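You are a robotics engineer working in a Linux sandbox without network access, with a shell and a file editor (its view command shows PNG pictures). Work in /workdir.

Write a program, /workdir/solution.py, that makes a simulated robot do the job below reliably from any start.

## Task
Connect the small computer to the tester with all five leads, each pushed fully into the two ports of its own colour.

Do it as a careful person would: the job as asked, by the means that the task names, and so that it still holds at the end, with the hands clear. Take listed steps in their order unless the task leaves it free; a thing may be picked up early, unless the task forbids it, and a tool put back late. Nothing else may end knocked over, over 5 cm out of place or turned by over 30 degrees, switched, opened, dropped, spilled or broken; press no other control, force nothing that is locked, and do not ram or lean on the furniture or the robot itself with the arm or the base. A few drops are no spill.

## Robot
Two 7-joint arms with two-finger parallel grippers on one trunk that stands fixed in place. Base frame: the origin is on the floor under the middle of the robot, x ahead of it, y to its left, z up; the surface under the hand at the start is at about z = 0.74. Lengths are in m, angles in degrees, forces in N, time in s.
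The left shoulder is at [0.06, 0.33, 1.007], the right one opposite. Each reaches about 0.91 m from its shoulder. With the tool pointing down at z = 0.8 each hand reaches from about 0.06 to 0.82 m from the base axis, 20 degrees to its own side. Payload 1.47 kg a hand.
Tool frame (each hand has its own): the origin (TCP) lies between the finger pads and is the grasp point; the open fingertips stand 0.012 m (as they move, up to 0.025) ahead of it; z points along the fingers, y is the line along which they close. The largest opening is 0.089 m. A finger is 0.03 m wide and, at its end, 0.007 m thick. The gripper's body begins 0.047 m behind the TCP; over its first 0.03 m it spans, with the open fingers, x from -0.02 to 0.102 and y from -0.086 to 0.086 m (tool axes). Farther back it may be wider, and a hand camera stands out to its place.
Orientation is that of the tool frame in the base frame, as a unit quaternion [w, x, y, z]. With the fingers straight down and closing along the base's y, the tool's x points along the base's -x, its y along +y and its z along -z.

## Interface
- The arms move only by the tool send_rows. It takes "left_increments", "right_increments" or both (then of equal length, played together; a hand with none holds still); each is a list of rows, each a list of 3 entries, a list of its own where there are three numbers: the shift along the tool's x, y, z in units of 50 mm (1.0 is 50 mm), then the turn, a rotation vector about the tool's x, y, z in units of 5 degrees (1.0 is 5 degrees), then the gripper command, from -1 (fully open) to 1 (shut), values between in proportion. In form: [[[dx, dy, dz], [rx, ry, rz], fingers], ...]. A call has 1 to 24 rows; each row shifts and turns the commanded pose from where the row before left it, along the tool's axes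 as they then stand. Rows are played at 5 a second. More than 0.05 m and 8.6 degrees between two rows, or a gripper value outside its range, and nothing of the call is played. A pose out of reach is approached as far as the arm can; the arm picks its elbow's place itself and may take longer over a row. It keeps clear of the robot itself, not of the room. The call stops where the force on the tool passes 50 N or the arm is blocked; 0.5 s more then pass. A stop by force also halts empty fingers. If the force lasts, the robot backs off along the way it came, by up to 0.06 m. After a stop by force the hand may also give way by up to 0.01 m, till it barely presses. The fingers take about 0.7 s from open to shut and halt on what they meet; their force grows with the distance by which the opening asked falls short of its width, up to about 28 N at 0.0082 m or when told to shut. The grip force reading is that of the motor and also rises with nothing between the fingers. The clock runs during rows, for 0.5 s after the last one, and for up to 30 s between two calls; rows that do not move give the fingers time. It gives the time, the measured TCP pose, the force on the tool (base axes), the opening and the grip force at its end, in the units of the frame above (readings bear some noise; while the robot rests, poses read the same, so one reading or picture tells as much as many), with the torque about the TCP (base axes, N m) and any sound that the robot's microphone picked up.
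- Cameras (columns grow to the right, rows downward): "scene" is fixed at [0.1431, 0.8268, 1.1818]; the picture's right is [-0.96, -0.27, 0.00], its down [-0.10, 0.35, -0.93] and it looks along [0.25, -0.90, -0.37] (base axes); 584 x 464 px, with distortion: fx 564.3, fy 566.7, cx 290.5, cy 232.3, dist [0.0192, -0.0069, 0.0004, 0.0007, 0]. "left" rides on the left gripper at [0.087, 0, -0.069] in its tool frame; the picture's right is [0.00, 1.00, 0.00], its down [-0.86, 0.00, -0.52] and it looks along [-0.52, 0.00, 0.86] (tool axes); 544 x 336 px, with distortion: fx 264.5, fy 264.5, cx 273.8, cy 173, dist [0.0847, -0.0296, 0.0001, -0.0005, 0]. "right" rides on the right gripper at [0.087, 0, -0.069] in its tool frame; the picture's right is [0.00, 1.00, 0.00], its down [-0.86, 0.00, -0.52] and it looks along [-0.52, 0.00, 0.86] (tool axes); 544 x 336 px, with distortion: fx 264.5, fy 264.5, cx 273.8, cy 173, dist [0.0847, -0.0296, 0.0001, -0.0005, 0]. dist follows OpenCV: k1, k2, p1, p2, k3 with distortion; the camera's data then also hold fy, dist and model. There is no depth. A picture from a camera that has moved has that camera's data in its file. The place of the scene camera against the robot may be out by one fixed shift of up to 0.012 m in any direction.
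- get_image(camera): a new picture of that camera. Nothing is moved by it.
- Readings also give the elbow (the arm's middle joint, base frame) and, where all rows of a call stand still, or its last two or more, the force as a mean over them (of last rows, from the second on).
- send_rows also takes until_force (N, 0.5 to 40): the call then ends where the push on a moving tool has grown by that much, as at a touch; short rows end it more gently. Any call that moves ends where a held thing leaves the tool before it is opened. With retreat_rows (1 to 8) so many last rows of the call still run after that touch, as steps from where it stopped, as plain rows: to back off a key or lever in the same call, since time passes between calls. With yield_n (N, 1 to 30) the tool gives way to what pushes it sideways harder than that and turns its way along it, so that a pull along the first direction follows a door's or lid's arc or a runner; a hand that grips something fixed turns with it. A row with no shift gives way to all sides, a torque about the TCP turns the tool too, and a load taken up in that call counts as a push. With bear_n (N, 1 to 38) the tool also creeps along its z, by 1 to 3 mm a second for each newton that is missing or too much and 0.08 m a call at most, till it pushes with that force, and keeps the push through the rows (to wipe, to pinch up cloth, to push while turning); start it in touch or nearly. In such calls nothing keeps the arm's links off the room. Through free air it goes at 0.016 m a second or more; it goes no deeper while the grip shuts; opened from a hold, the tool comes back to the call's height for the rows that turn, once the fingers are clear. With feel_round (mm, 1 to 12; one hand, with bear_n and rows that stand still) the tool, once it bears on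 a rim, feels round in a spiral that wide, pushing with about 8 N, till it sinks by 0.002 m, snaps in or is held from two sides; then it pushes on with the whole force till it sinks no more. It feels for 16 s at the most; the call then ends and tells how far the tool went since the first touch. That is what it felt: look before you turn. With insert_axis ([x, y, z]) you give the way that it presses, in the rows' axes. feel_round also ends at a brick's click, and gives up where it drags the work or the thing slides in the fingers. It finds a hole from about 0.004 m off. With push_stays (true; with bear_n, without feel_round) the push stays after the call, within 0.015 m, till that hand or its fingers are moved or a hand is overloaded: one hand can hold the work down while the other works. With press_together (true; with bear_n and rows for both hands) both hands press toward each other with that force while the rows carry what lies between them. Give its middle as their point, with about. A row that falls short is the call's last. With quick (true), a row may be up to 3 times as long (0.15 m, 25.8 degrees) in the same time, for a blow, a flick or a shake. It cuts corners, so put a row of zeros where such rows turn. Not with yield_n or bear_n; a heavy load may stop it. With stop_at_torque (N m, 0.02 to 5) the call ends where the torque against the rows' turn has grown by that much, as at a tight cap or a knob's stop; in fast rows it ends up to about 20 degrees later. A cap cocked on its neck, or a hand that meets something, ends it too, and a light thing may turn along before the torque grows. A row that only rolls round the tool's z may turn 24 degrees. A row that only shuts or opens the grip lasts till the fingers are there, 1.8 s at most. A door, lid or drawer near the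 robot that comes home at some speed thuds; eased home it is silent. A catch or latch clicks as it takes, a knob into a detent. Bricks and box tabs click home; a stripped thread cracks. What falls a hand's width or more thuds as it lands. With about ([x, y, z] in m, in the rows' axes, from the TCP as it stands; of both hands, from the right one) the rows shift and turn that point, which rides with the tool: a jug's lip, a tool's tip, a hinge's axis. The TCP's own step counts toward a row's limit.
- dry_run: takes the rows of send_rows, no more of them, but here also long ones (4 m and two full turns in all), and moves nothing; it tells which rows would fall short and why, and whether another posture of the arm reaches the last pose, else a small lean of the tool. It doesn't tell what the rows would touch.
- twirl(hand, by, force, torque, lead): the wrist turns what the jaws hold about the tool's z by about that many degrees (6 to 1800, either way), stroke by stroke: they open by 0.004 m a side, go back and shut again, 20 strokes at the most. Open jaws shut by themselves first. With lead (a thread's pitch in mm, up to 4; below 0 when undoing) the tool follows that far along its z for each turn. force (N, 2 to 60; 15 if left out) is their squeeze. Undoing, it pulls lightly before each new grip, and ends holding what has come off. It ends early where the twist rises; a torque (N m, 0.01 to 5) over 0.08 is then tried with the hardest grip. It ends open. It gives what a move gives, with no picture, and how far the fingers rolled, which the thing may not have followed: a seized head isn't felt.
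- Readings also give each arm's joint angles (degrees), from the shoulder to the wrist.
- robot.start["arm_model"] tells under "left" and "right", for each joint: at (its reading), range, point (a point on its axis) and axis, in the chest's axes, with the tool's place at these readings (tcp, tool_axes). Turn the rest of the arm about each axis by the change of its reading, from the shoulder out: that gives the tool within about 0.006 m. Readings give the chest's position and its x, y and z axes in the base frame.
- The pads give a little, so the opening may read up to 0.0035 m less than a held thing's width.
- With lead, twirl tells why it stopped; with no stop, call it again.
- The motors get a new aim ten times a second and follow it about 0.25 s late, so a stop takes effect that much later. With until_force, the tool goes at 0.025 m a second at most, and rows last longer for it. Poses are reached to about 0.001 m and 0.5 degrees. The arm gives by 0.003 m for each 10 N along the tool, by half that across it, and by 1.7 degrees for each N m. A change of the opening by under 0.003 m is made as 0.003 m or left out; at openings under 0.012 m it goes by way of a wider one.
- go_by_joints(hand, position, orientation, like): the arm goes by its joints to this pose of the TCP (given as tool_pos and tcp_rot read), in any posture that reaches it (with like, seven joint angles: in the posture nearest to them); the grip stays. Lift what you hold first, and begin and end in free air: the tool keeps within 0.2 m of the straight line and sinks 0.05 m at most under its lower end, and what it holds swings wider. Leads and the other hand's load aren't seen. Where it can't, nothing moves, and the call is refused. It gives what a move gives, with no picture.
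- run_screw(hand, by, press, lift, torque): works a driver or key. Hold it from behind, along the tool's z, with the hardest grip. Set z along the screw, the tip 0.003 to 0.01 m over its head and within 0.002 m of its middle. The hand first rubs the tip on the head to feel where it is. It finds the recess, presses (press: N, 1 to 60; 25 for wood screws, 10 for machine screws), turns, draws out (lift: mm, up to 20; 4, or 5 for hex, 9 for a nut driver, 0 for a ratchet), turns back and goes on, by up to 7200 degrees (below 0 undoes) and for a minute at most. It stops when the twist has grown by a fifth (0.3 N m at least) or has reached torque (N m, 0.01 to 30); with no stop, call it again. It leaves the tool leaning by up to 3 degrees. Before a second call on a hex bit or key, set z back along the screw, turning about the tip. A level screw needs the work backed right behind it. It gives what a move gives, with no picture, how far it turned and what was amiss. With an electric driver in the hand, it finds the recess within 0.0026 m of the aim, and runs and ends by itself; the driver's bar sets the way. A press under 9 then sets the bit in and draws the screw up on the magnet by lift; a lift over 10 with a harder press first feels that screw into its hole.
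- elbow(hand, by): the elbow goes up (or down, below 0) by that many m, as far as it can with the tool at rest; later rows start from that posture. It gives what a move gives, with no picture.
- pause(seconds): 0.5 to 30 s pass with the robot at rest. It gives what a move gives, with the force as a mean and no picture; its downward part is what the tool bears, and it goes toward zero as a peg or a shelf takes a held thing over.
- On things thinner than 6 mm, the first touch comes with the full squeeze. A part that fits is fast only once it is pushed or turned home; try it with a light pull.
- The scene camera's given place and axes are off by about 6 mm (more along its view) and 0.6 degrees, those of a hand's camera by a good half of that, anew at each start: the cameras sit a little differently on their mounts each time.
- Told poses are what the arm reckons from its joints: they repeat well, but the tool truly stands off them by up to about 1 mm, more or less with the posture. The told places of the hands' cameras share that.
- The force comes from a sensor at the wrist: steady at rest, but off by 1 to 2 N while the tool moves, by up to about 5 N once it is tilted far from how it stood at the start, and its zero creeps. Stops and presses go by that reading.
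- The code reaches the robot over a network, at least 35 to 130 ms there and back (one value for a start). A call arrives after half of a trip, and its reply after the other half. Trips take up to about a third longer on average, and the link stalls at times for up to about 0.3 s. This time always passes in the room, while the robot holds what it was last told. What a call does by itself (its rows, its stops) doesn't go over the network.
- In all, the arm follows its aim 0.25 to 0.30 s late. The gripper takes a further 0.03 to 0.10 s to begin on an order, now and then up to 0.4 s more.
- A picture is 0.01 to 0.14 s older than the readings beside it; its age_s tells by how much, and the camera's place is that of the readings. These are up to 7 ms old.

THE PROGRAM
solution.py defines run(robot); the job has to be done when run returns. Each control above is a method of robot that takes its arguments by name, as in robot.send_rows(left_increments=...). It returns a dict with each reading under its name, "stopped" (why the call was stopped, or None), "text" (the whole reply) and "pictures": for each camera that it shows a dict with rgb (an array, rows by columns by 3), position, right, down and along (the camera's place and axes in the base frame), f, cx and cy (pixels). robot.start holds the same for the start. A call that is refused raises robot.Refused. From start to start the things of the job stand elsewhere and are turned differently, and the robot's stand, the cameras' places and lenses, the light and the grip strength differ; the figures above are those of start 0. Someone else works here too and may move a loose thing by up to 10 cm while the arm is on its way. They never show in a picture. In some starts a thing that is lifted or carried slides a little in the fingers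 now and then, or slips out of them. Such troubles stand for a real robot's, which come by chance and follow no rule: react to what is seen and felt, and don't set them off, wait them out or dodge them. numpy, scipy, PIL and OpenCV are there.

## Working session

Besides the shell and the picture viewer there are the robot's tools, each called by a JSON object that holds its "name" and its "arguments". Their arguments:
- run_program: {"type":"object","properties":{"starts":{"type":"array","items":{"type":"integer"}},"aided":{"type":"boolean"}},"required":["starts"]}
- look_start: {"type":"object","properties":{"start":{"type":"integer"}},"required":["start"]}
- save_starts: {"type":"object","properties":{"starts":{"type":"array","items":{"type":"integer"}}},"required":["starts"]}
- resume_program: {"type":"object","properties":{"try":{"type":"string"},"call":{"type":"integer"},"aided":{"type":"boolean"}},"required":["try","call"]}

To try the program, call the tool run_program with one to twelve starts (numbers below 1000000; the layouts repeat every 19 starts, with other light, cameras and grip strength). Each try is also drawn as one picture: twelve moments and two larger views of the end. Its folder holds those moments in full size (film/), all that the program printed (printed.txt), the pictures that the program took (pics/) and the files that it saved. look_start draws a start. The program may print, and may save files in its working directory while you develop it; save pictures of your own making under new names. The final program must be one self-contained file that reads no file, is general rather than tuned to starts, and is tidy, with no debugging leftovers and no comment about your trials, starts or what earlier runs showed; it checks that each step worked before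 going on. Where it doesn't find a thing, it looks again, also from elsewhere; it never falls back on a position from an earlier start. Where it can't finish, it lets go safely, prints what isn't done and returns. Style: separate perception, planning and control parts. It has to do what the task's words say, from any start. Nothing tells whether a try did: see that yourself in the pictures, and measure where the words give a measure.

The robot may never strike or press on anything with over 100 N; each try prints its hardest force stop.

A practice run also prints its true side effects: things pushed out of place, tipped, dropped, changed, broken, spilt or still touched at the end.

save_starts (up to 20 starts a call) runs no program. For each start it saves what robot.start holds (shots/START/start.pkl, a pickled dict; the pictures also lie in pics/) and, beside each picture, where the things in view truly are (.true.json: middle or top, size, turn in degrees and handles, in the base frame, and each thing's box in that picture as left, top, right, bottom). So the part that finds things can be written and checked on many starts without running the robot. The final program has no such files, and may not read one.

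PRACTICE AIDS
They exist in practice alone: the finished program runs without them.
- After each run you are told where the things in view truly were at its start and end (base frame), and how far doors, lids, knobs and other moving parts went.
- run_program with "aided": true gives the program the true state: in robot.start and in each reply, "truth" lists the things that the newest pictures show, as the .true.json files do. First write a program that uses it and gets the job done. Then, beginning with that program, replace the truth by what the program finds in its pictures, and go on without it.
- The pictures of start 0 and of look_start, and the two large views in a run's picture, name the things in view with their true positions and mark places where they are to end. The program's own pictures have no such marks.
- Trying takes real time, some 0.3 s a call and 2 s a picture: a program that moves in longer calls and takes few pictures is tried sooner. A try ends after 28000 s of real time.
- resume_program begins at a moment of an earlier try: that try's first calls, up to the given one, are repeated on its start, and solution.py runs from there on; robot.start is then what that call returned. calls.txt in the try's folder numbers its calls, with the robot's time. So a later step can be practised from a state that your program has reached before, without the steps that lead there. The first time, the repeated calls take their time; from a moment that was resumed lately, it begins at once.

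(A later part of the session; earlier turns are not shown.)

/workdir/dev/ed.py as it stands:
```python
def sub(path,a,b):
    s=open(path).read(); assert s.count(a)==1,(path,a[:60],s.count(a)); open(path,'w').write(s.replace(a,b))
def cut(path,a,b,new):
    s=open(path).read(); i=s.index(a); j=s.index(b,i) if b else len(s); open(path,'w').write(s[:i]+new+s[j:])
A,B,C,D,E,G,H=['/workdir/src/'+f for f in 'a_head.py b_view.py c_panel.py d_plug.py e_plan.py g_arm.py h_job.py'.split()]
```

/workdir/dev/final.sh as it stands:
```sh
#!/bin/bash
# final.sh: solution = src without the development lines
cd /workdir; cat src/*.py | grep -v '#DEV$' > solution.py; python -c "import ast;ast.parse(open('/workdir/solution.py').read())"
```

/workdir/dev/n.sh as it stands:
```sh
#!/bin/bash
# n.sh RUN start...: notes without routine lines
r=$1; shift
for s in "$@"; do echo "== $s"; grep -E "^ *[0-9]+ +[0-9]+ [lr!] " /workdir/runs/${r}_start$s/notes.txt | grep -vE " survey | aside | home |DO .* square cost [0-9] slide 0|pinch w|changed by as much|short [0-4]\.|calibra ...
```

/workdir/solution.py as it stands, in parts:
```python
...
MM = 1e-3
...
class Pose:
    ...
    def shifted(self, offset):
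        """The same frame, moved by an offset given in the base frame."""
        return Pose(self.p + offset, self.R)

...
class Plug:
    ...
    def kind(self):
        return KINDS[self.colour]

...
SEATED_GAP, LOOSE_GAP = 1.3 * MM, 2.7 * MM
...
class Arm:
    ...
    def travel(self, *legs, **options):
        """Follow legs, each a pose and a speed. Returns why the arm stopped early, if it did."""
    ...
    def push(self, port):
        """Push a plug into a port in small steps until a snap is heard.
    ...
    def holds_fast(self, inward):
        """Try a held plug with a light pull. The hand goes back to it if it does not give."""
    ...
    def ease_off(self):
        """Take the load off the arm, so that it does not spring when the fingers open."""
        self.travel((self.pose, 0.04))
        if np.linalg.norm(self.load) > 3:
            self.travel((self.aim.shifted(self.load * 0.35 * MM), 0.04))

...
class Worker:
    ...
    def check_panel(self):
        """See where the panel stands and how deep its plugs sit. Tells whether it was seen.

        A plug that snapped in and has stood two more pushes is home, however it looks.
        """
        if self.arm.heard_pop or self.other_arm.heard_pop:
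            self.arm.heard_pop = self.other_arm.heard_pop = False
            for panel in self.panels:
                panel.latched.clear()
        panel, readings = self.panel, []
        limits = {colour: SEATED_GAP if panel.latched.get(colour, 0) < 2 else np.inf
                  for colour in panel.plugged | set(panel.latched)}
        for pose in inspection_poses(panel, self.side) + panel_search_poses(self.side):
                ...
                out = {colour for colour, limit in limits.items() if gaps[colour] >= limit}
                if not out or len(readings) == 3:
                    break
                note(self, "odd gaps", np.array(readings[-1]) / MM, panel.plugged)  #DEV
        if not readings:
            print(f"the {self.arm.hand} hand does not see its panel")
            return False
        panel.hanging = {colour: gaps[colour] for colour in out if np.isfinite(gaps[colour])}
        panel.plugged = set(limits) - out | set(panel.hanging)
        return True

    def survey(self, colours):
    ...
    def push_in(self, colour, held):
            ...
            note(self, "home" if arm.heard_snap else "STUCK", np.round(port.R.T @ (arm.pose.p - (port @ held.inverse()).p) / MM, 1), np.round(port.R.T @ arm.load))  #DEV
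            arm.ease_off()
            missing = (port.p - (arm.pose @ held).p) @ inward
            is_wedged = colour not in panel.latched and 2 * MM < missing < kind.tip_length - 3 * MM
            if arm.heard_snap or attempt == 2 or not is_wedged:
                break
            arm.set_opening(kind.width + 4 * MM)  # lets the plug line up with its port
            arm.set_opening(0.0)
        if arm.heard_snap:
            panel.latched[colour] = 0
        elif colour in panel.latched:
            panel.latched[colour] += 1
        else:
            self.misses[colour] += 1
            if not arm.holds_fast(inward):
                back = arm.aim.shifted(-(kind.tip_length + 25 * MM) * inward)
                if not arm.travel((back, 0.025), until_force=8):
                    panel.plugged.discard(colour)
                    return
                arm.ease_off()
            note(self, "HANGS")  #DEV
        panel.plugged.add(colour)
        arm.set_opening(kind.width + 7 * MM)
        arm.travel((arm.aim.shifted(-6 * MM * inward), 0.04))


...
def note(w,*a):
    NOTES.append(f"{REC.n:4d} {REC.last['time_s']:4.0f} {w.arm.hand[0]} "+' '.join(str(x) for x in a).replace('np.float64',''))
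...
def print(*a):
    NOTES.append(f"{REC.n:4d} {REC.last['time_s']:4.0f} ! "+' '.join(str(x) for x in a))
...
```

```bash
cd /workdir/dev; X="odd gaps" W=130 ./n.sh 032 145 140; grep -h ' ! ' ../runs/032_start137/notes.txt ../runs/032_start150/notes.txt ../runs/032_start139/notes.txt
```

```text
== 145
88 l yellow pinch 76 [578 187] 82;107 l green rake 91 slide 50 [539 19] 70;323 r yellow rake 91 slide 56 [517 -298] -127;334 r green rake 85 slide 55 [521 -449] -87;345 r yellow rake 108 slide 56 [476 -271] -163;350 ! the yellow lead is held back;357 r yellow rake 136 slide 49 [474 -266] -165;412 r short 5;412 ! something is in the way the white plug;426 r yellow rake 158 slide 46 [465 -225] 164;431 ! HOOKED stopped in row 5 (right hand): the force on the tool changed by as muc [2 0 -1] [0 -0 0];483 r yellow square 60 slide 54 [458 -274] 175;488 ! the yellow lead is held back;499 r yellow square 121 slide 54 [458 -274] 175;504 ! the yellow lead is held back;515 r white square 46 slide 12 [453 -484] -75;571 r yellow square 167 slide 42 [456 -275] 180;576 ! the yellow lead is held back;592 r yellow square 232 slide 42 [457 -276] 179;597 ! the yellow lead is held back;605 r yellow pinch 82 [447 -279] 178;620 r yellow pinch 95 [381 -361] -141;637 r yellow square 100 [397 -381] -132;662 r STUCK [-5 -0 1] [-23 -0 3];694 ! All five leads are connected.;
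== 140
108 l red rake 85 slide 64 [502 102] 59;113 ! the red lead is held back;159 l red rake 113 slide 61 [458 122] 84;166 ! the red lead is held back;173 l PRESS yellow 1;195 l STUCK [0 -0 0] [-24 2 3];212 l red rake 145 slide 46 [435 116] 102;229 l red pinch 98 [399 111] 101;232 l short 11;232 ! something is in the way the red plug;246 l red pinch 132 [400 111] 102;249 l short 5;249 ! something is in the way the red plug;298 l red square 30 [404 115] 115;383 r blue rake 88 slide 68 [504 -203] -60;402 r blue square 36 slide 42 [443 -221] -97;522 r TUG green 110 [392 63] [486 98];545 r green square 40 slide 48 [439 -132] -87;576 r STUCK [8 -0 -2 ] [-28 -2 7];619 r STUCK [-8 0 1] [-23 1 2];646 r STUCK [5 -0 2] [-23 0 2];660 r green rake 92 slide 77 [513 -307] -31;665 ! the green lead is held back;710 ! All five leads are connected.;
 285  487 ! something is in the way at the red plug
 341  592 ! the green lead is held back
 497  886 ! All five leads are connected.
 339  567 ! the green lead is held back
 479  805 ! All five leads are connected.
 430  690 ! something is in the way at the white plug
 511  822 ! All five leads are connected.
```

```bash
cd /workdir/dev; grep -E "odd gaps|PRESS|STUCK|HANGS|home|HOOK|pop|DO" ../runs/032_start144/notes.txt | sed -n '8,90p' | cut -c1-150; cat g1.py | head -30
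```

```text
 160  265 l home [-0.1  0.2  0.3] [-11.   0.  -0.]
 173  283 l DO blue square cost 25 slide 0 at [328. 117.] 90
 198  317 l home [ 4.   0.4 -0.2] [-13.   1.   0.]
 214  343 r DO red square cost 0 slide 0 at [ 364. -204.] -67
 238  375 r home [-0.9  0.2 -0.4] [-12.   0.   1.]
 253  400 r DO blue square cost 0 slide 0 at [ 318. -271.] -88
 274  431 r home [ 0.7 -0.6 -0.3] [-12.  -1.   1.]
 281  441 r odd gaps [1.5 inf inf 0.5 inf] {'red', 'blue'}
 289  452 r DO yellow square cost 0 slide 0 at [ 405. -240.] -90
 309  480 r home [-1.1  0.2  0. ] [-13.   1.   2.]
 322  500 r DO green rake cost 138 slide 90 at [ 439. -259.] -102
 337  540 r DO white square cost 0 slide 0 at [ 275. -372.] -89
 356  577 r home [-1.1  0.2 -0.3] [-10.   1.   1.]
 371  603 r DO green rake cost 164 slide 112 at [ 457. -282.] -105
 376  619 ! HOOKED stopped in row 4 (right hand): the force on the tool changed by as muc [ 1.1  0.9 -1.1] [ 0.36 -0.27  0.79]
 380  629 r odd gaps [-0.5  2.   inf  2.   0. ] {'red', 'yellow', 'white', 'blue'}
 382  631 r odd gaps [0.5 3.  inf 3.  0. ] {'red', 'yellow', 'white', 'blue'}
 384  634 r PRESS blue 3.0
 405  660 r STUCK [-0.4  0.1  0.9] [-22.  -0.   1.]
 408  664 r HANGS
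 414  673 r odd gaps [ 0.   2.   inf  0.5 -1. ] {'red', 'yellow', 'white', 'blue'}
 416  675 r odd gaps [0.  2.5 inf 1.5 0. ] {'red', 'yellow', 'white', 'blue'}
 418  677 r PRESS blue 1.4999999999999987
 439  704 r STUCK [-0.2 -0.1 -0.1] [-24.  -1.   2.]
 442  708 r HANGS
 448  717 r odd gaps [-0.5  2.   inf  1.  -0.5] {'red', 'yellow', 'white', 'blue'}
 450  719 r odd gaps [-0.5  2.5  inf  1.5 -0.5] {'red', 'yellow', 'white', 'blue'}
 452  721 r PRESS blue 1.4999999999999987
 474  749 r STUCK [ 0.1 -0.3 -0.3] [-26.   1.   3.]
 477  752 r HANGS
 483  762 r odd gaps [-0.5  2.   inf  0.   0. ] {'red', 'yellow', 'white', 'blue'}
 485  764 r odd gaps [ 0.  3. inf  1.  0.] {'red', 'yellow', 'white', 'blue'}
 487  766 r PRESS yellow 2.4999999999999996
 508  792 r STUCK [-0.1  0.2  0. ] [-22.  -1.   3.]
 523  815 r DO green pinch cost 170 slide 0 at [ 461. -294.] -84
 538  844 r DO green rake cost 195 slide 79 at [ 461. -294.] -84
 546  867 r odd gaps [ 0.   0.   inf  2.5 -0.5] {'red', 'yellow', 'white', 'blue'}
 548  869 r odd gaps [1.  0.5 inf 3.  0. ] {'red', 'yellow', 'white', 'blue'}
 556  881 r DO green pinch cost 147 slide 0 at [ 454. -282.] -50
 564  901 ! HOOKED stopped in row 5 (right hand): the force on the tool changed by as muc [ 2.3  1.5 -3.1] [ 0.38 -0.25  0.83]
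 569  911 r odd gaps [0.  1.5 inf 2.5 0.5] {'red', 'white', 'blue', 'yellow'}
 571  913 r odd gaps [0.5 1.5 inf 3.  1. ] {'red', 'white', 'blue', 'yellow'}
 573  915 r PRESS yellow 1.4999999999999987
 594  941 r STUCK [-0.2  0.1 -1.3] [-22.   1.   2.]
 601  952 r odd gaps [0.5 0.  inf 2.5 0.5] {'red', 'yellow', 'white', 'blue'}
 603  954 r odd gaps [0.  0.5 inf 3.  0.5] {'red', 'yellow', 'white', 'blue'}
 622  995 r odd gaps [0.5 0.  inf 2.5 0.5] {'red', 'white', 'blue', 'yellow'}
 624  997 r odd gaps [0.  0.5 inf 3.  0.5] {'red', 'white', 'blue', 'yellow'}
 636 1016 r odd gaps [0.  0.5 inf 2.5 0. ] {'red', 'white', 'blue', 'yellow'}
 638 1018 r odd gaps [0.5 0.5 inf 2.5 1. ] {'red', 'white', 'blue', 'yellow'}
 640 1020 r PRESS blue 2.4999999999999996
 661 1046 r STUCK [-0.5  0.   0.7] [-23.  -1.   2.]
 664 1050 r HANGS
 670 1060 r odd gaps [0.5 0.5 inf 2.5 0.5] {'red', 'white', 'blue', 'yellow'}
 672 1062 r odd gaps [0.  1.  inf 3.  0.5] {'red', 'white', 'blue', 'yellow'}
 674 1064 r PRESS blue 3.0
 696 1091 r STUCK [-0.4  0.1  0.9] [-24.   0.   3.]
 699 1095 r HANGS
 711 1114 r DO green square cost 118 slide 0 at [ 388. -226.] -32
 720 1134 ! HOOKED stopped in row 6 (right hand): the force on the tool changed by as muc [-1.5 -1.2 -1.3] [ 0.38 -0.24  0.84]
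 733 1156 r DO green square cost 64 slide 0 at [ 410. -244.] -47
 740 1169 r odd gaps [0.  2.5 inf 1.5 0.5] {'red', 'yellow', 'white', 'blue'}
 742 1171 r odd gaps [1.  3.  inf 1.5 1. ] {'red', 'yellow', 'white', 'blue'}
 744 1173 r PRESS blue 1.4999999999999987
 765 1199 r STUCK [-0.3  0.1  0.1] [-24.   1.   2.]
 768 1202 r HANGS
 774 1213 r odd gaps [0.  2.5 inf 2.  1. ] {'red', 'white', 'blue', 'yellow'}
 776 1214 r odd gaps [0.  3.5 inf 2.5 1. ] {'red', 'white', 'blue', 'yellow'}
 788 1231 r DO green rake cost 165 slide 80 at [ 407. -248.] -30
 794 1247 r odd gaps [0.  3.5 inf 2.5 0.5] {'red', 'white', 'blue', 'yellow'}
 796 1249 r odd gaps [0.  3.5 inf 2.5 1. ] {'red', 'white', 'blue', 'yellow'}
 804 1261 r DO green pinch cost 179 slide 0 at [ 407. -248.] -32
 815 1290 r odd gaps [1.  3.  inf 2.  0.5] {'red', 'white', 'blue', 'yellow'}
 817 1292 r odd gaps [0.  3.5 inf 2.5 0.5] {'red', 'white', 'blue', 'yellow'}
 825 1305 r DO green square cost 50 slide 0 at [ 377. -352.] -3
 846 1334 r STUCK [-9.  -0.2 -0.2] [-23.  -0.   2.]
 856 1357 r odd gaps [0.  3.5 inf 2.5 0.5] {'red', 'white', 'blue', 'yellow'}
 858 1359 r odd gaps [0.  3.5 inf 2.5 0.5] {'red', 'white', 'blue', 'yellow'}
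 866 1371 r DO green square cost 0 slide 0 at [ 381. -380.] -38
from lib import *
# g1.py RUN starts: gaps in the last inspection pictures
run=sys.argv[1]; ims=[]
for st in sys.argv[2:]:
    L=pickle.load(open(f'../runs/{run}_start{st}/log.pkl','rb')); S=[e for e in L if e['tag']=='state'][0]; P=[Panel(*p) for p in S['panels']]
    for k,cam in enumerate(('left','right')):
        es=[e for e in L if e['tag']=='inspect' and e['cam']==cam]
        rows=[]
        for e in es:
            v=View(e['picture'],S['mounts'][k],0.0888); pl=track_panel(v,P[k],2*PANEL_EDGES)
            if pl is None: continue
            P[k].place=pl; rows.append([port_gap(v,P[k],c)/MM for c in COLOURS]); last=v
        R=np.array(rows); 
        print(st,cam[0],' '.join(f"{c[0]}[{np.nanmin(np.where(np.isfinite(R[:,j]),R[:,j],np.nan)):.1f} {np.nanmax(np.where(np.isfinite(R[:,j]),R[:,j],np.nan)):.1f} {R[-1,j]:.1f}]" for j,c in enumerate(COLOURS)))
        c=np.round(last.project(P[k].pose.apply([-0.02,0,0]))).astype(int)
        im=np.asarray(last.rgb).astype(np.uint8)[max(c[1]-45,0):c[1]+45,max(c[0]-135,0):c[0]+135]; im=cv2.resize(im,None,fx=2,fy=2,interpolation=cv2.INTER_CUBIC)
        cv2.putText(im,f"{st} {cam}",(4,14),0,.5,(255,255,255),1); ims.append(im)
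tile(ims,4)
```

```bash
cd /workdir; cat src/g_arm.py; grep -n "SEATED_GAP\|LOOSE_GAP" src/*.py
```

```text
# ==============================================================================
# Control
# ==============================================================================

class Setback(Exception):
    """A step did not work out; the job goes on from a safe posture."""


class Arm:
    """One arm with its gripper and its camera. aim is the pose that it was last told."""

    def __init__(self, robot, hand):
        self.robot, self.hand, self.side = robot, hand, SIDE[hand]
        self.mount = np.zeros(6)
        self.opening = MAX_OPENING
        self.reading_offset = np.zeros(3)
        self.heard_pop = self.heard_snap = False
        self._read(robot.start)
        self.tare = self.wrench
        self.first_view = self._view(robot.start)

    def _read(self, reply):
        w, x, y, z = reply[f"{self.hand}_tcp_rot"]
        self.pose = Pose(np.array(reply[f"{self.hand}_tool_pos"]) + self.reading_offset,
                         Rotation.from_quat([x, y, z, w]).as_matrix())
        self.wrench = np.r_[reply[f"{self.hand}_force"], reply[f"{self.hand}_torque"]]
        self.width = reply[f"{self.hand}_width"]
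        self.joints = list(reply[f"{self.hand}_joint angles"])
        self.text = reply["text"]
        sounds = "".join(line for line in self.text.splitlines() if line.startswith("heard"))
        self.heard_pop |= "pop" in sounds
        self.heard_snap |= "snap" in sounds

    def _view(self, reply):
        """A picture tells the tool's pose more finely than the readings do."""
        view = View(reply["pictures"][self.hand], self.mount, self.width)
        self.reading_offset = self.reading_offset + view.tool.p - self.pose.p
        self.aim = self.pose = view.tool
        return view

    def _send(self, poses, **options):
        """Play one row for each pose. Returns why the last one was not reached, if it was not."""
        fingers = float(np.clip(1 - 2 * self.opening / MAX_OPENING, -1, 1))
        rows = []
        for before, after in zip([self.aim] + poses, poses):
            step = before.inverse() @ after
            spin = Rotation.from_matrix(step.R).as_rotvec()
            rows.append([np.round(step.p / 0.05, 6).tolist(),
                         np.round(spin / (5 * DEG), 6).tolist(), fingers])
        try:
            reply = self.robot.send_rows(**{f"{self.hand}_increments": rows}, **options)
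        except self.robot.Refused as refusal:
            return f"refused: {refusal}"
        self._read(reply)
        strained = "out of reach" in self.text
        short = not is_near(self.pose, poses[-1], 4 * MM, 7 * DEG)
        stopped = reply["stopped"] or ("out of reach" if strained and short else None)
        self.aim = self.pose if stopped or strained or "bear_n" in options else poses[-1]
        return stopped

    @property
    def holds_something(self):
        return self.opening == 0 and self.width > 0.3 * MM

    @property
    def load(self):
        """The force on the hand, counted from the last call of `zero`."""
        return (self.wrench - self.tare)[:3]

    def moment_about(self, point):
        return (self.wrench - self.tare)[3:] + np.cross(self.pose.p - point, self.load)

    def zero(self):
        """Start to feel and listen afresh."""
        self.tare, self.heard_snap = self.wrench, False

    def look(self):
        """Take a picture. This also clears the error that builds up in the aim on long ways."""
        return self._view(self.robot.get_image(camera=self.hand))

    def set_opening(self, opening):
        if opening != self.opening:
            self.opening = opening
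            self._send([self.aim])

    def settle(self):
        """Stand still for a moment and take new readings."""
        self._send([self.aim])

    def travel(self, *legs, **options):
        """Follow legs, each a pose and a speed. Returns why the arm stopped early, if it did."""
        poses = [self.aim]
        for end, speed in legs:
            if not np.allclose(np.c_[poses[-1].p, poses[-1].R], np.c_[end.p, end.R], atol=2e-4):
                poses += between(poses[-1], end, self.side, speed * ROW_TIME)
        poses = poses[1:] + poses[1:][-1:]
        for first in range(0, len(poses), 24):
            stopped = self._send(poses[first:first + 24], **options)
            if stopped:
                return stopped
        return None

    def move(self, *waypoints, speed=0.22, **options):
        """Pass through waypoints on a way that has to be free."""
        stopped = self.travel(*((pose, speed) for pose in waypoints), **options)
        if stopped:
            raise Setback(f"the {self.hand} arm fell short: {stopped}")

    def fly(self, pose):
        """Go to a pose, crossing above everything on the table."""
        if self.is_wound_up:
            self.unwind()
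        self.move(*way_over(self.aim, pose))

    def fly_near(self, pose):
        """Fly as near to a pose as the arm can get, if need be from another posture."""
        for last_try in (False, True):
            self.travel(*((waypoint, 0.22) for waypoint in way_over(self.aim, pose)))
            if last_try or is_near(self.pose, pose, 0.12, 30 * DEG):
                return
            self.unwind()

    def look_from(self, pose, opening):
        self.opening = opening
        self.fly_near(pose)
        return self.look()

    def park(self):
        self.fly_near(parking_pose(self.side))

    def lower(self, pose, start=20 * MM):
        """Come down on a pose along the fingers, gently. Returns how far short a touch ended it."""
        self.move(pose.advanced(z=-start))
        self.travel((pose.advanced(z=-6 * MM), 0.025), (pose, 0.01), until_force=4)
        return (pose.p - self.aim.p) @ pose.R[:, 2]

    def rise(self):
        """Draw the fingers back, go up to the safe height and shut them.

        The hand gives way to a cord that it has hooked, so that the cord slips off.
        If the arm has no room to rise, the hand is first set upright.
        """
        for force in (6, 6, 10, 16):
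            if self.aim.p[2] > SAFE_Z - 30 * MM:
                break
            back = self.aim.advanced(z=-30 * MM)
            self.zero()
            stopped = self.travel((back, 0.06), (raised(back, SAFE_Z), 0.12), until_force=force)
            if stopped: print("HOOKED", stopped[:70], self.load, self.aim.p)  #DEV
            if stopped and "force" in stopped:
                pull = self.load * [1, 1, 0]
                slack = self.aim.shifted(40 * MM * pull / max(np.linalg.norm(pull), 2))
                self.travel((slack, 0.06), until_force=force + 4)
            elif stopped:
                self.travel((way_out(self.aim, self.side), 0.06), until_force=force + 4)
        self.set_opening(0.0)

    def push(self, port):
        """Push a plug into a port in small steps until a snap is heard.

        The hand yields to side forces and moments, so that the plug does not wedge. It
        gives up at a force that would shove the device away, or if it is led aside.
        """
        start, wanted, hard_steps = self.pose.p, self.pose.R, 0
        for _ in range(30):
            snapped, force = self.heard_snap, port.R.T @ self.load
            hard_steps += -force[0] > 18
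            led_aside = np.linalg.norm((port.R.T @ (self.pose.p - start))[1:]) > 4 * MM
            if not snapped and (-force[0] > 22 or hard_steps > 3 or led_aside):
                return
            moment = port.R.T @ self.moment_about(port.p) * [0, 1, 1]
            give = port.R @ (moment - np.clip(moment, -0.04, 0.04)) * 8 * DEG
            wanted = Rotation.from_rotvec(give).as_matrix() @ wanted
            step = (port.R @ [1.2, 0.15 * force[1], 0.25 * force[2]] * MM
                    + np.cross(give, self.pose.p - port.p))
            onward = Pose(self.aim.p + step, wanted @ self.pose.R.T @ self.aim.R)
            if self._send([onward] * 2) or snapped:
                return

    def tip_up(self, inward):
        """Push in and up on a device's face until it gives way by a few millimetres."""
        start = self.pose.p
        for _ in range(14):
            if (self.pose.p - start) @ inward > 4.5 * MM or self.load @ inward < -18:
                return
            rise = 1.6 if (self.pose.p - start) @ UP < 14 * MM else 0.0
            self.travel((self.aim.shifted((1.5 * inward + rise * UP) * MM), 0.02))

    def holds_fast(self, inward):
        """Try a held plug with a light pull. The hand goes back to it if it does not give."""
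        start = self.aim
        self.travel((start.shifted(-5 * MM * inward), 0.01))
        fast = self.load @ inward > 5
        if fast:
            self.travel((start, 0.02))
        return fast

    def feel_for_hole(self, direction):
        self._send([self.aim] * 4, bear_n=10, feel_round=4,
                   insert_axis=(self.aim.R.T @ direction).tolist())

    def ease_off(self):
        """Take the load off the arm, so that it does not spring when the fingers open."""
        self.travel((self.pose, 0.04))
        if np.linalg.norm(self.load) > 3:
            self.travel((self.aim.shifted(self.load * 0.35 * MM), 0.04))

    @property
    def is_wound_up(self):
        return self.joints[6] > 100 or abs(self.joints[0]) > 100 or abs(self.joints[2]) > 90

    def unwind(self):
        """Go to the parking pose by the joints, into an easy posture.

        The hand swings wide on this way, so it is only taken from high above the table.
        """
        parking = parking_pose(self.side)
        self.travel((raised(self.aim, parking.p[2]), 0.22))
        if self.aim.p[2] < parking.p[2] - 50 * MM:
            self.travel((parking, 0.1), until_force=10)
        if self.aim.p[2] < parking.p[2] - 50 * MM:
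            return
        x, y, z, w = Rotation.from_matrix(parking.R).as_quat()
        try:
            self._read(self.robot.go_by_joints(hand=self.hand, position=parking.p.tolist(),
                                               orientation=[w, x, y, z], like=EASY_JOINTS))
        except self.robot.Refused:
            return
        self.aim = parking if is_near(self.pose, parking, 3 * MM, 1 * DEG) else self.pose

src/d_plug.py:4:SEATED_GAP, LOOSE_GAP = 1.3 * MM, 2.7 * MM
src/h_job.py:120:        limits = {colour: SEATED_GAP if panel.latched.get(colour, 0) < 2 else np.inf
src/h_job.py:416:        if gap > LOOSE_GAP:
```

```bash
cd /workdir/dev; python g1.py 032 144 145 143 140 2>&1 | grep -v Warn; cat k1.py | head -30; cat v1.py | head -20
```

```text
  print(st,cam[0],' '.join(f"{c[0]}[{np.nanmin(np.where(np.isfinite(R[:,j]),R[:,j],np.nan)):.1f} {np.nanmax(np.where(np.isfinite(R[:,j]),R[:,j],np.nan)):.1f} {R[-1,j]:.1f}]" for j,c in enumerate(COLOURS)))
144 l r[-0.5 0.5 0.5] y[0.0 0.5 0.5] g[-2.0 1.0 1.0] b[0.0 0.5 0.5] w[-0.5 0.0 0.0]
144 r r[-0.5 1.5 0.5] y[0.0 4.0 4.0] g[nan nan inf] b[0.0 3.0 3.0] w[-1.0 1.5 1.0]
145 l r[-0.5 0.0 -0.5] y[-0.5 0.5 0.0] g[0.0 0.0 0.0] b[0.0 1.0 1.0] w[-0.5 0.0 -0.5]
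145 r r[-3.0 -0.5 -0.5] y[0.0 0.5 0.0] g[-1.0 0.0 -0.5] b[-0.5 1.0 0.5] w[-0.5 -0.5 -0.5]
143 l r[-1.0 -0.5 -0.5] y[-0.5 0.0 0.0] g[-1.0 0.5 0.0] b[-0.5 0.0 0.0] w[-0.5 1.0 1.0]
143 r r[-0.5 0.0 -0.5] y[0.5 0.5 0.5] g[-0.5 -0.5 -0.5] b[-0.5 0.0 0.0] w[0.0 0.0 0.0]
140 l r[-0.5 -0.5 -0.5] y[0.0 2.5 1.0] g[-1.0 0.5 0.0] b[0.0 0.0 0.0] w[-1.0 0.0 -0.5]
140 r r[-1.0 0.0 -0.5] y[0.0 0.5 0.5] g[-0.5 -0.5 -0.5] b[0.0 0.5 0.5] w[-0.5 0.0 -0.5]
from lib import *
# k1.py RUN start n0 n1 : print calls
run,st,a,b=sys.argv[1],sys.argv[2],int(sys.argv[3]),int(sys.argv[4])
for n,name,k,r in pickle.load(open(f'../runs/{run}_start{st}/calls.pkl','rb')):
    if a<=n<=b:
        h='left' if 'left_increments' in k or k.get('hand')=='left' else 'right'; T=tcp(r,h)
        print(n,h[0],name[:4],len(k.get(h+'_increments',[])),{x:y for x,y in k.items() if x in('until_force','bear_n')},f"t{r['time_s']:.0f}",np.round(T.p/MM,1),f'yaw{T.heading/DEG:.0f} z',np.round(T.R[:,2],2),'F',np.round(r[h+'_force'],1),'T',np.round(r[h+'_torque'],2),f"w{r[h+'_width']/MM:.1f}",(r['stopped'] or '')[:int(sys.argv[5]) if len(sys.argv)>5 else 18])
from lib import *
# usage: v1.py run cols start:tag[:k] or start:N (first picture at or after call N)
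run,cols=sys.argv[1],int(sys.argv[2]); ims=[]
for a in sys.argv[3:]:
    st,tag,*k=a.split(':'); L=[e for e in pickle.load(open(glob.glob(f'../runs/{run}_start{st}')[0]+'/log.pkl','rb')) if 'picture' in e]
    es=[e for e in L if e['n']>=int(tag)][:1] if tag.isdigit() else [e for e in L if e['tag'].startswith(tag)]
    if k: es=[es[int(j)] for j in k[0].split(',')]
    for e in es:
        im=np.ascontiguousarray(e['picture']['rgb'][::-1,::-1] if e['cam']!='scene' else e['picture']['rgb']).copy(); cv2.putText(im,f"{st} {e['n']} {e['cam'][0]} {e['tag']}",(4,330),0,.55,(255,255,0),1); ims.append(im)
tile(ims,cols)
```

View /workdir/dev/out/m.png

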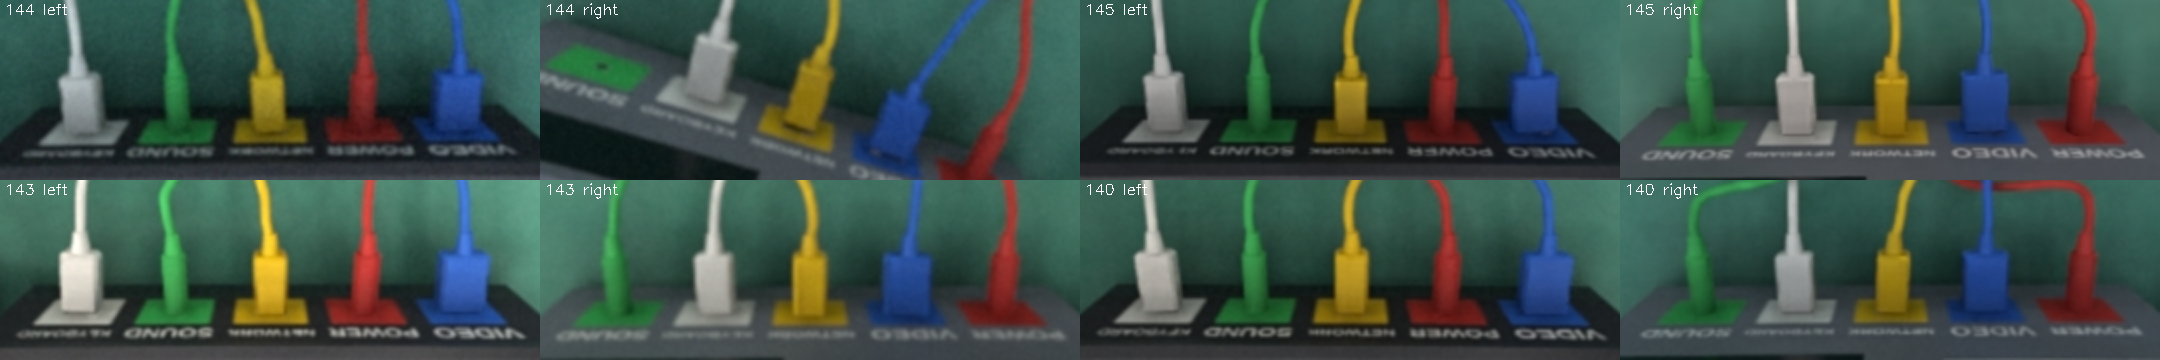

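```bash
cd /workdir/dev; cat > /tmp/e33.py <<'EOF'
from ed import *
sub(H,'''        if arm.heard_snap:
            panel.latched[colour] = 0
        elif colour in panel.latched:
            panel.latched[colour] += 1
        else:
            self.misses[colour] += 1
            if not arm.holds_fast(inward):
                back = arm.aim.shifted(-(kind.tip_length + 25 * MM) * inward)
                if not arm.travel((back, 0.025), until_force=8):
                    panel.plugged.discard(colour)
                    return
                arm.ease_off()
            note(self, "HANGS")  #DEV
        panel.plugged.add(colour)
''','''        if not arm.heard_snap and colour not in panel.latched:
            self.misses[colour] += 1
            if not arm.holds_fast(inward):
                back = arm.aim.shifted(-(kind.tip_length + 25 * MM) * inward)
                if not arm.travel((back, 0.025), until_force=8):
                    panel.plugged.discard(colour)
                    return
            note(self, "HANGS")  #DEV
            arm.push(port)  # takes back what the pull has drawn out
            arm.ease_off()
        if arm.heard_snap:
            panel.latched[colour] = 0
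        elif colour in panel.latched:
            panel.latched[colour] += 1
        panel.plugged.add(colour)
''')
sub(H,'''        A plug that snapped in and has stood two more pushes is home, however it looks.
''','''        A plug that snapped in is home, however it looks, if two pushes in a row change nothing.
''')
sub(H,'''        panel.plugged = set(limits) - out | set(panel.hanging)
''','''        panel.plugged = set(limits) - out | set(panel.hanging)
        panel.latched.update({colour: 0 for colour in panel.latched if gaps[colour] < SEATED_GAP})
''')
EOF
PYTHONPATH=. python /tmp/e33.py; cd ..; dev/final.sh; awk 'length>100' solution.py; grep -n "DEV\|note(\|\.tag\|open(" solution.py; python -m pyflakes solution.py 2>&1 | head; grep -n "latched" solution.py; python - <<'EOF'
import re,ast
s=open('/workdir/solution.py').read()
t=ast.parse(s)
names=set()
for n in ast.walk(t):
    if isinstance(n,(ast.FunctionDef,ast.ClassDef)): names.add(n.name)
for n in t.body:
    if isinstance(n,ast.Assign):
        for x in ast.walk(n.targets[0]):
            if isinstance(x,ast.Name): names.add(x.id)
print([n for n in names if len(re.findall(r'\b'+n+r'\b',s))<2])
import importlib.util
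sp=importlib.util.spec_from_file_location('s','/workdir/solution.py'); m=importlib.util.module_from_spec(sp); import sys; sys.modules['s']=m; sp.loader.exec_module(m); print('ok',len(s.splitlines()))
EOF
cp -r src dev/src_033
```

```text
python3.13: No module named pyflakes
181:    latched: dict = field(default_factory=dict)  # how often those that snapped were pressed since
813:        return 0.0 if colour in panel.latched and cover > 0.15 else np.inf
1668:                panel.latched.clear()
1670:        limits = {colour: SEATED_GAP if panel.latched.get(colour, 0) < 2 else np.inf
1671:                  for colour in panel.plugged | set(panel.latched)}
1687:        panel.latched.update({colour: 0 for colour in panel.latched if gaps[colour] < SEATED_GAP})
1937:        self.panel.latched.pop(colour, None)
1945:            panel.latched.pop(colour, None)
1973:            is_wedged = colour not in panel.latched and 2 * MM < missing < kind.tip_length - 3 * MM
1978:        if not arm.heard_snap and colour not in panel.latched:
1988:            panel.latched[colour] = 0
1989:        elif colour in panel.latched:
1990:            panel.latched[colour] += 1
['__matmul__']
ok 2038
```

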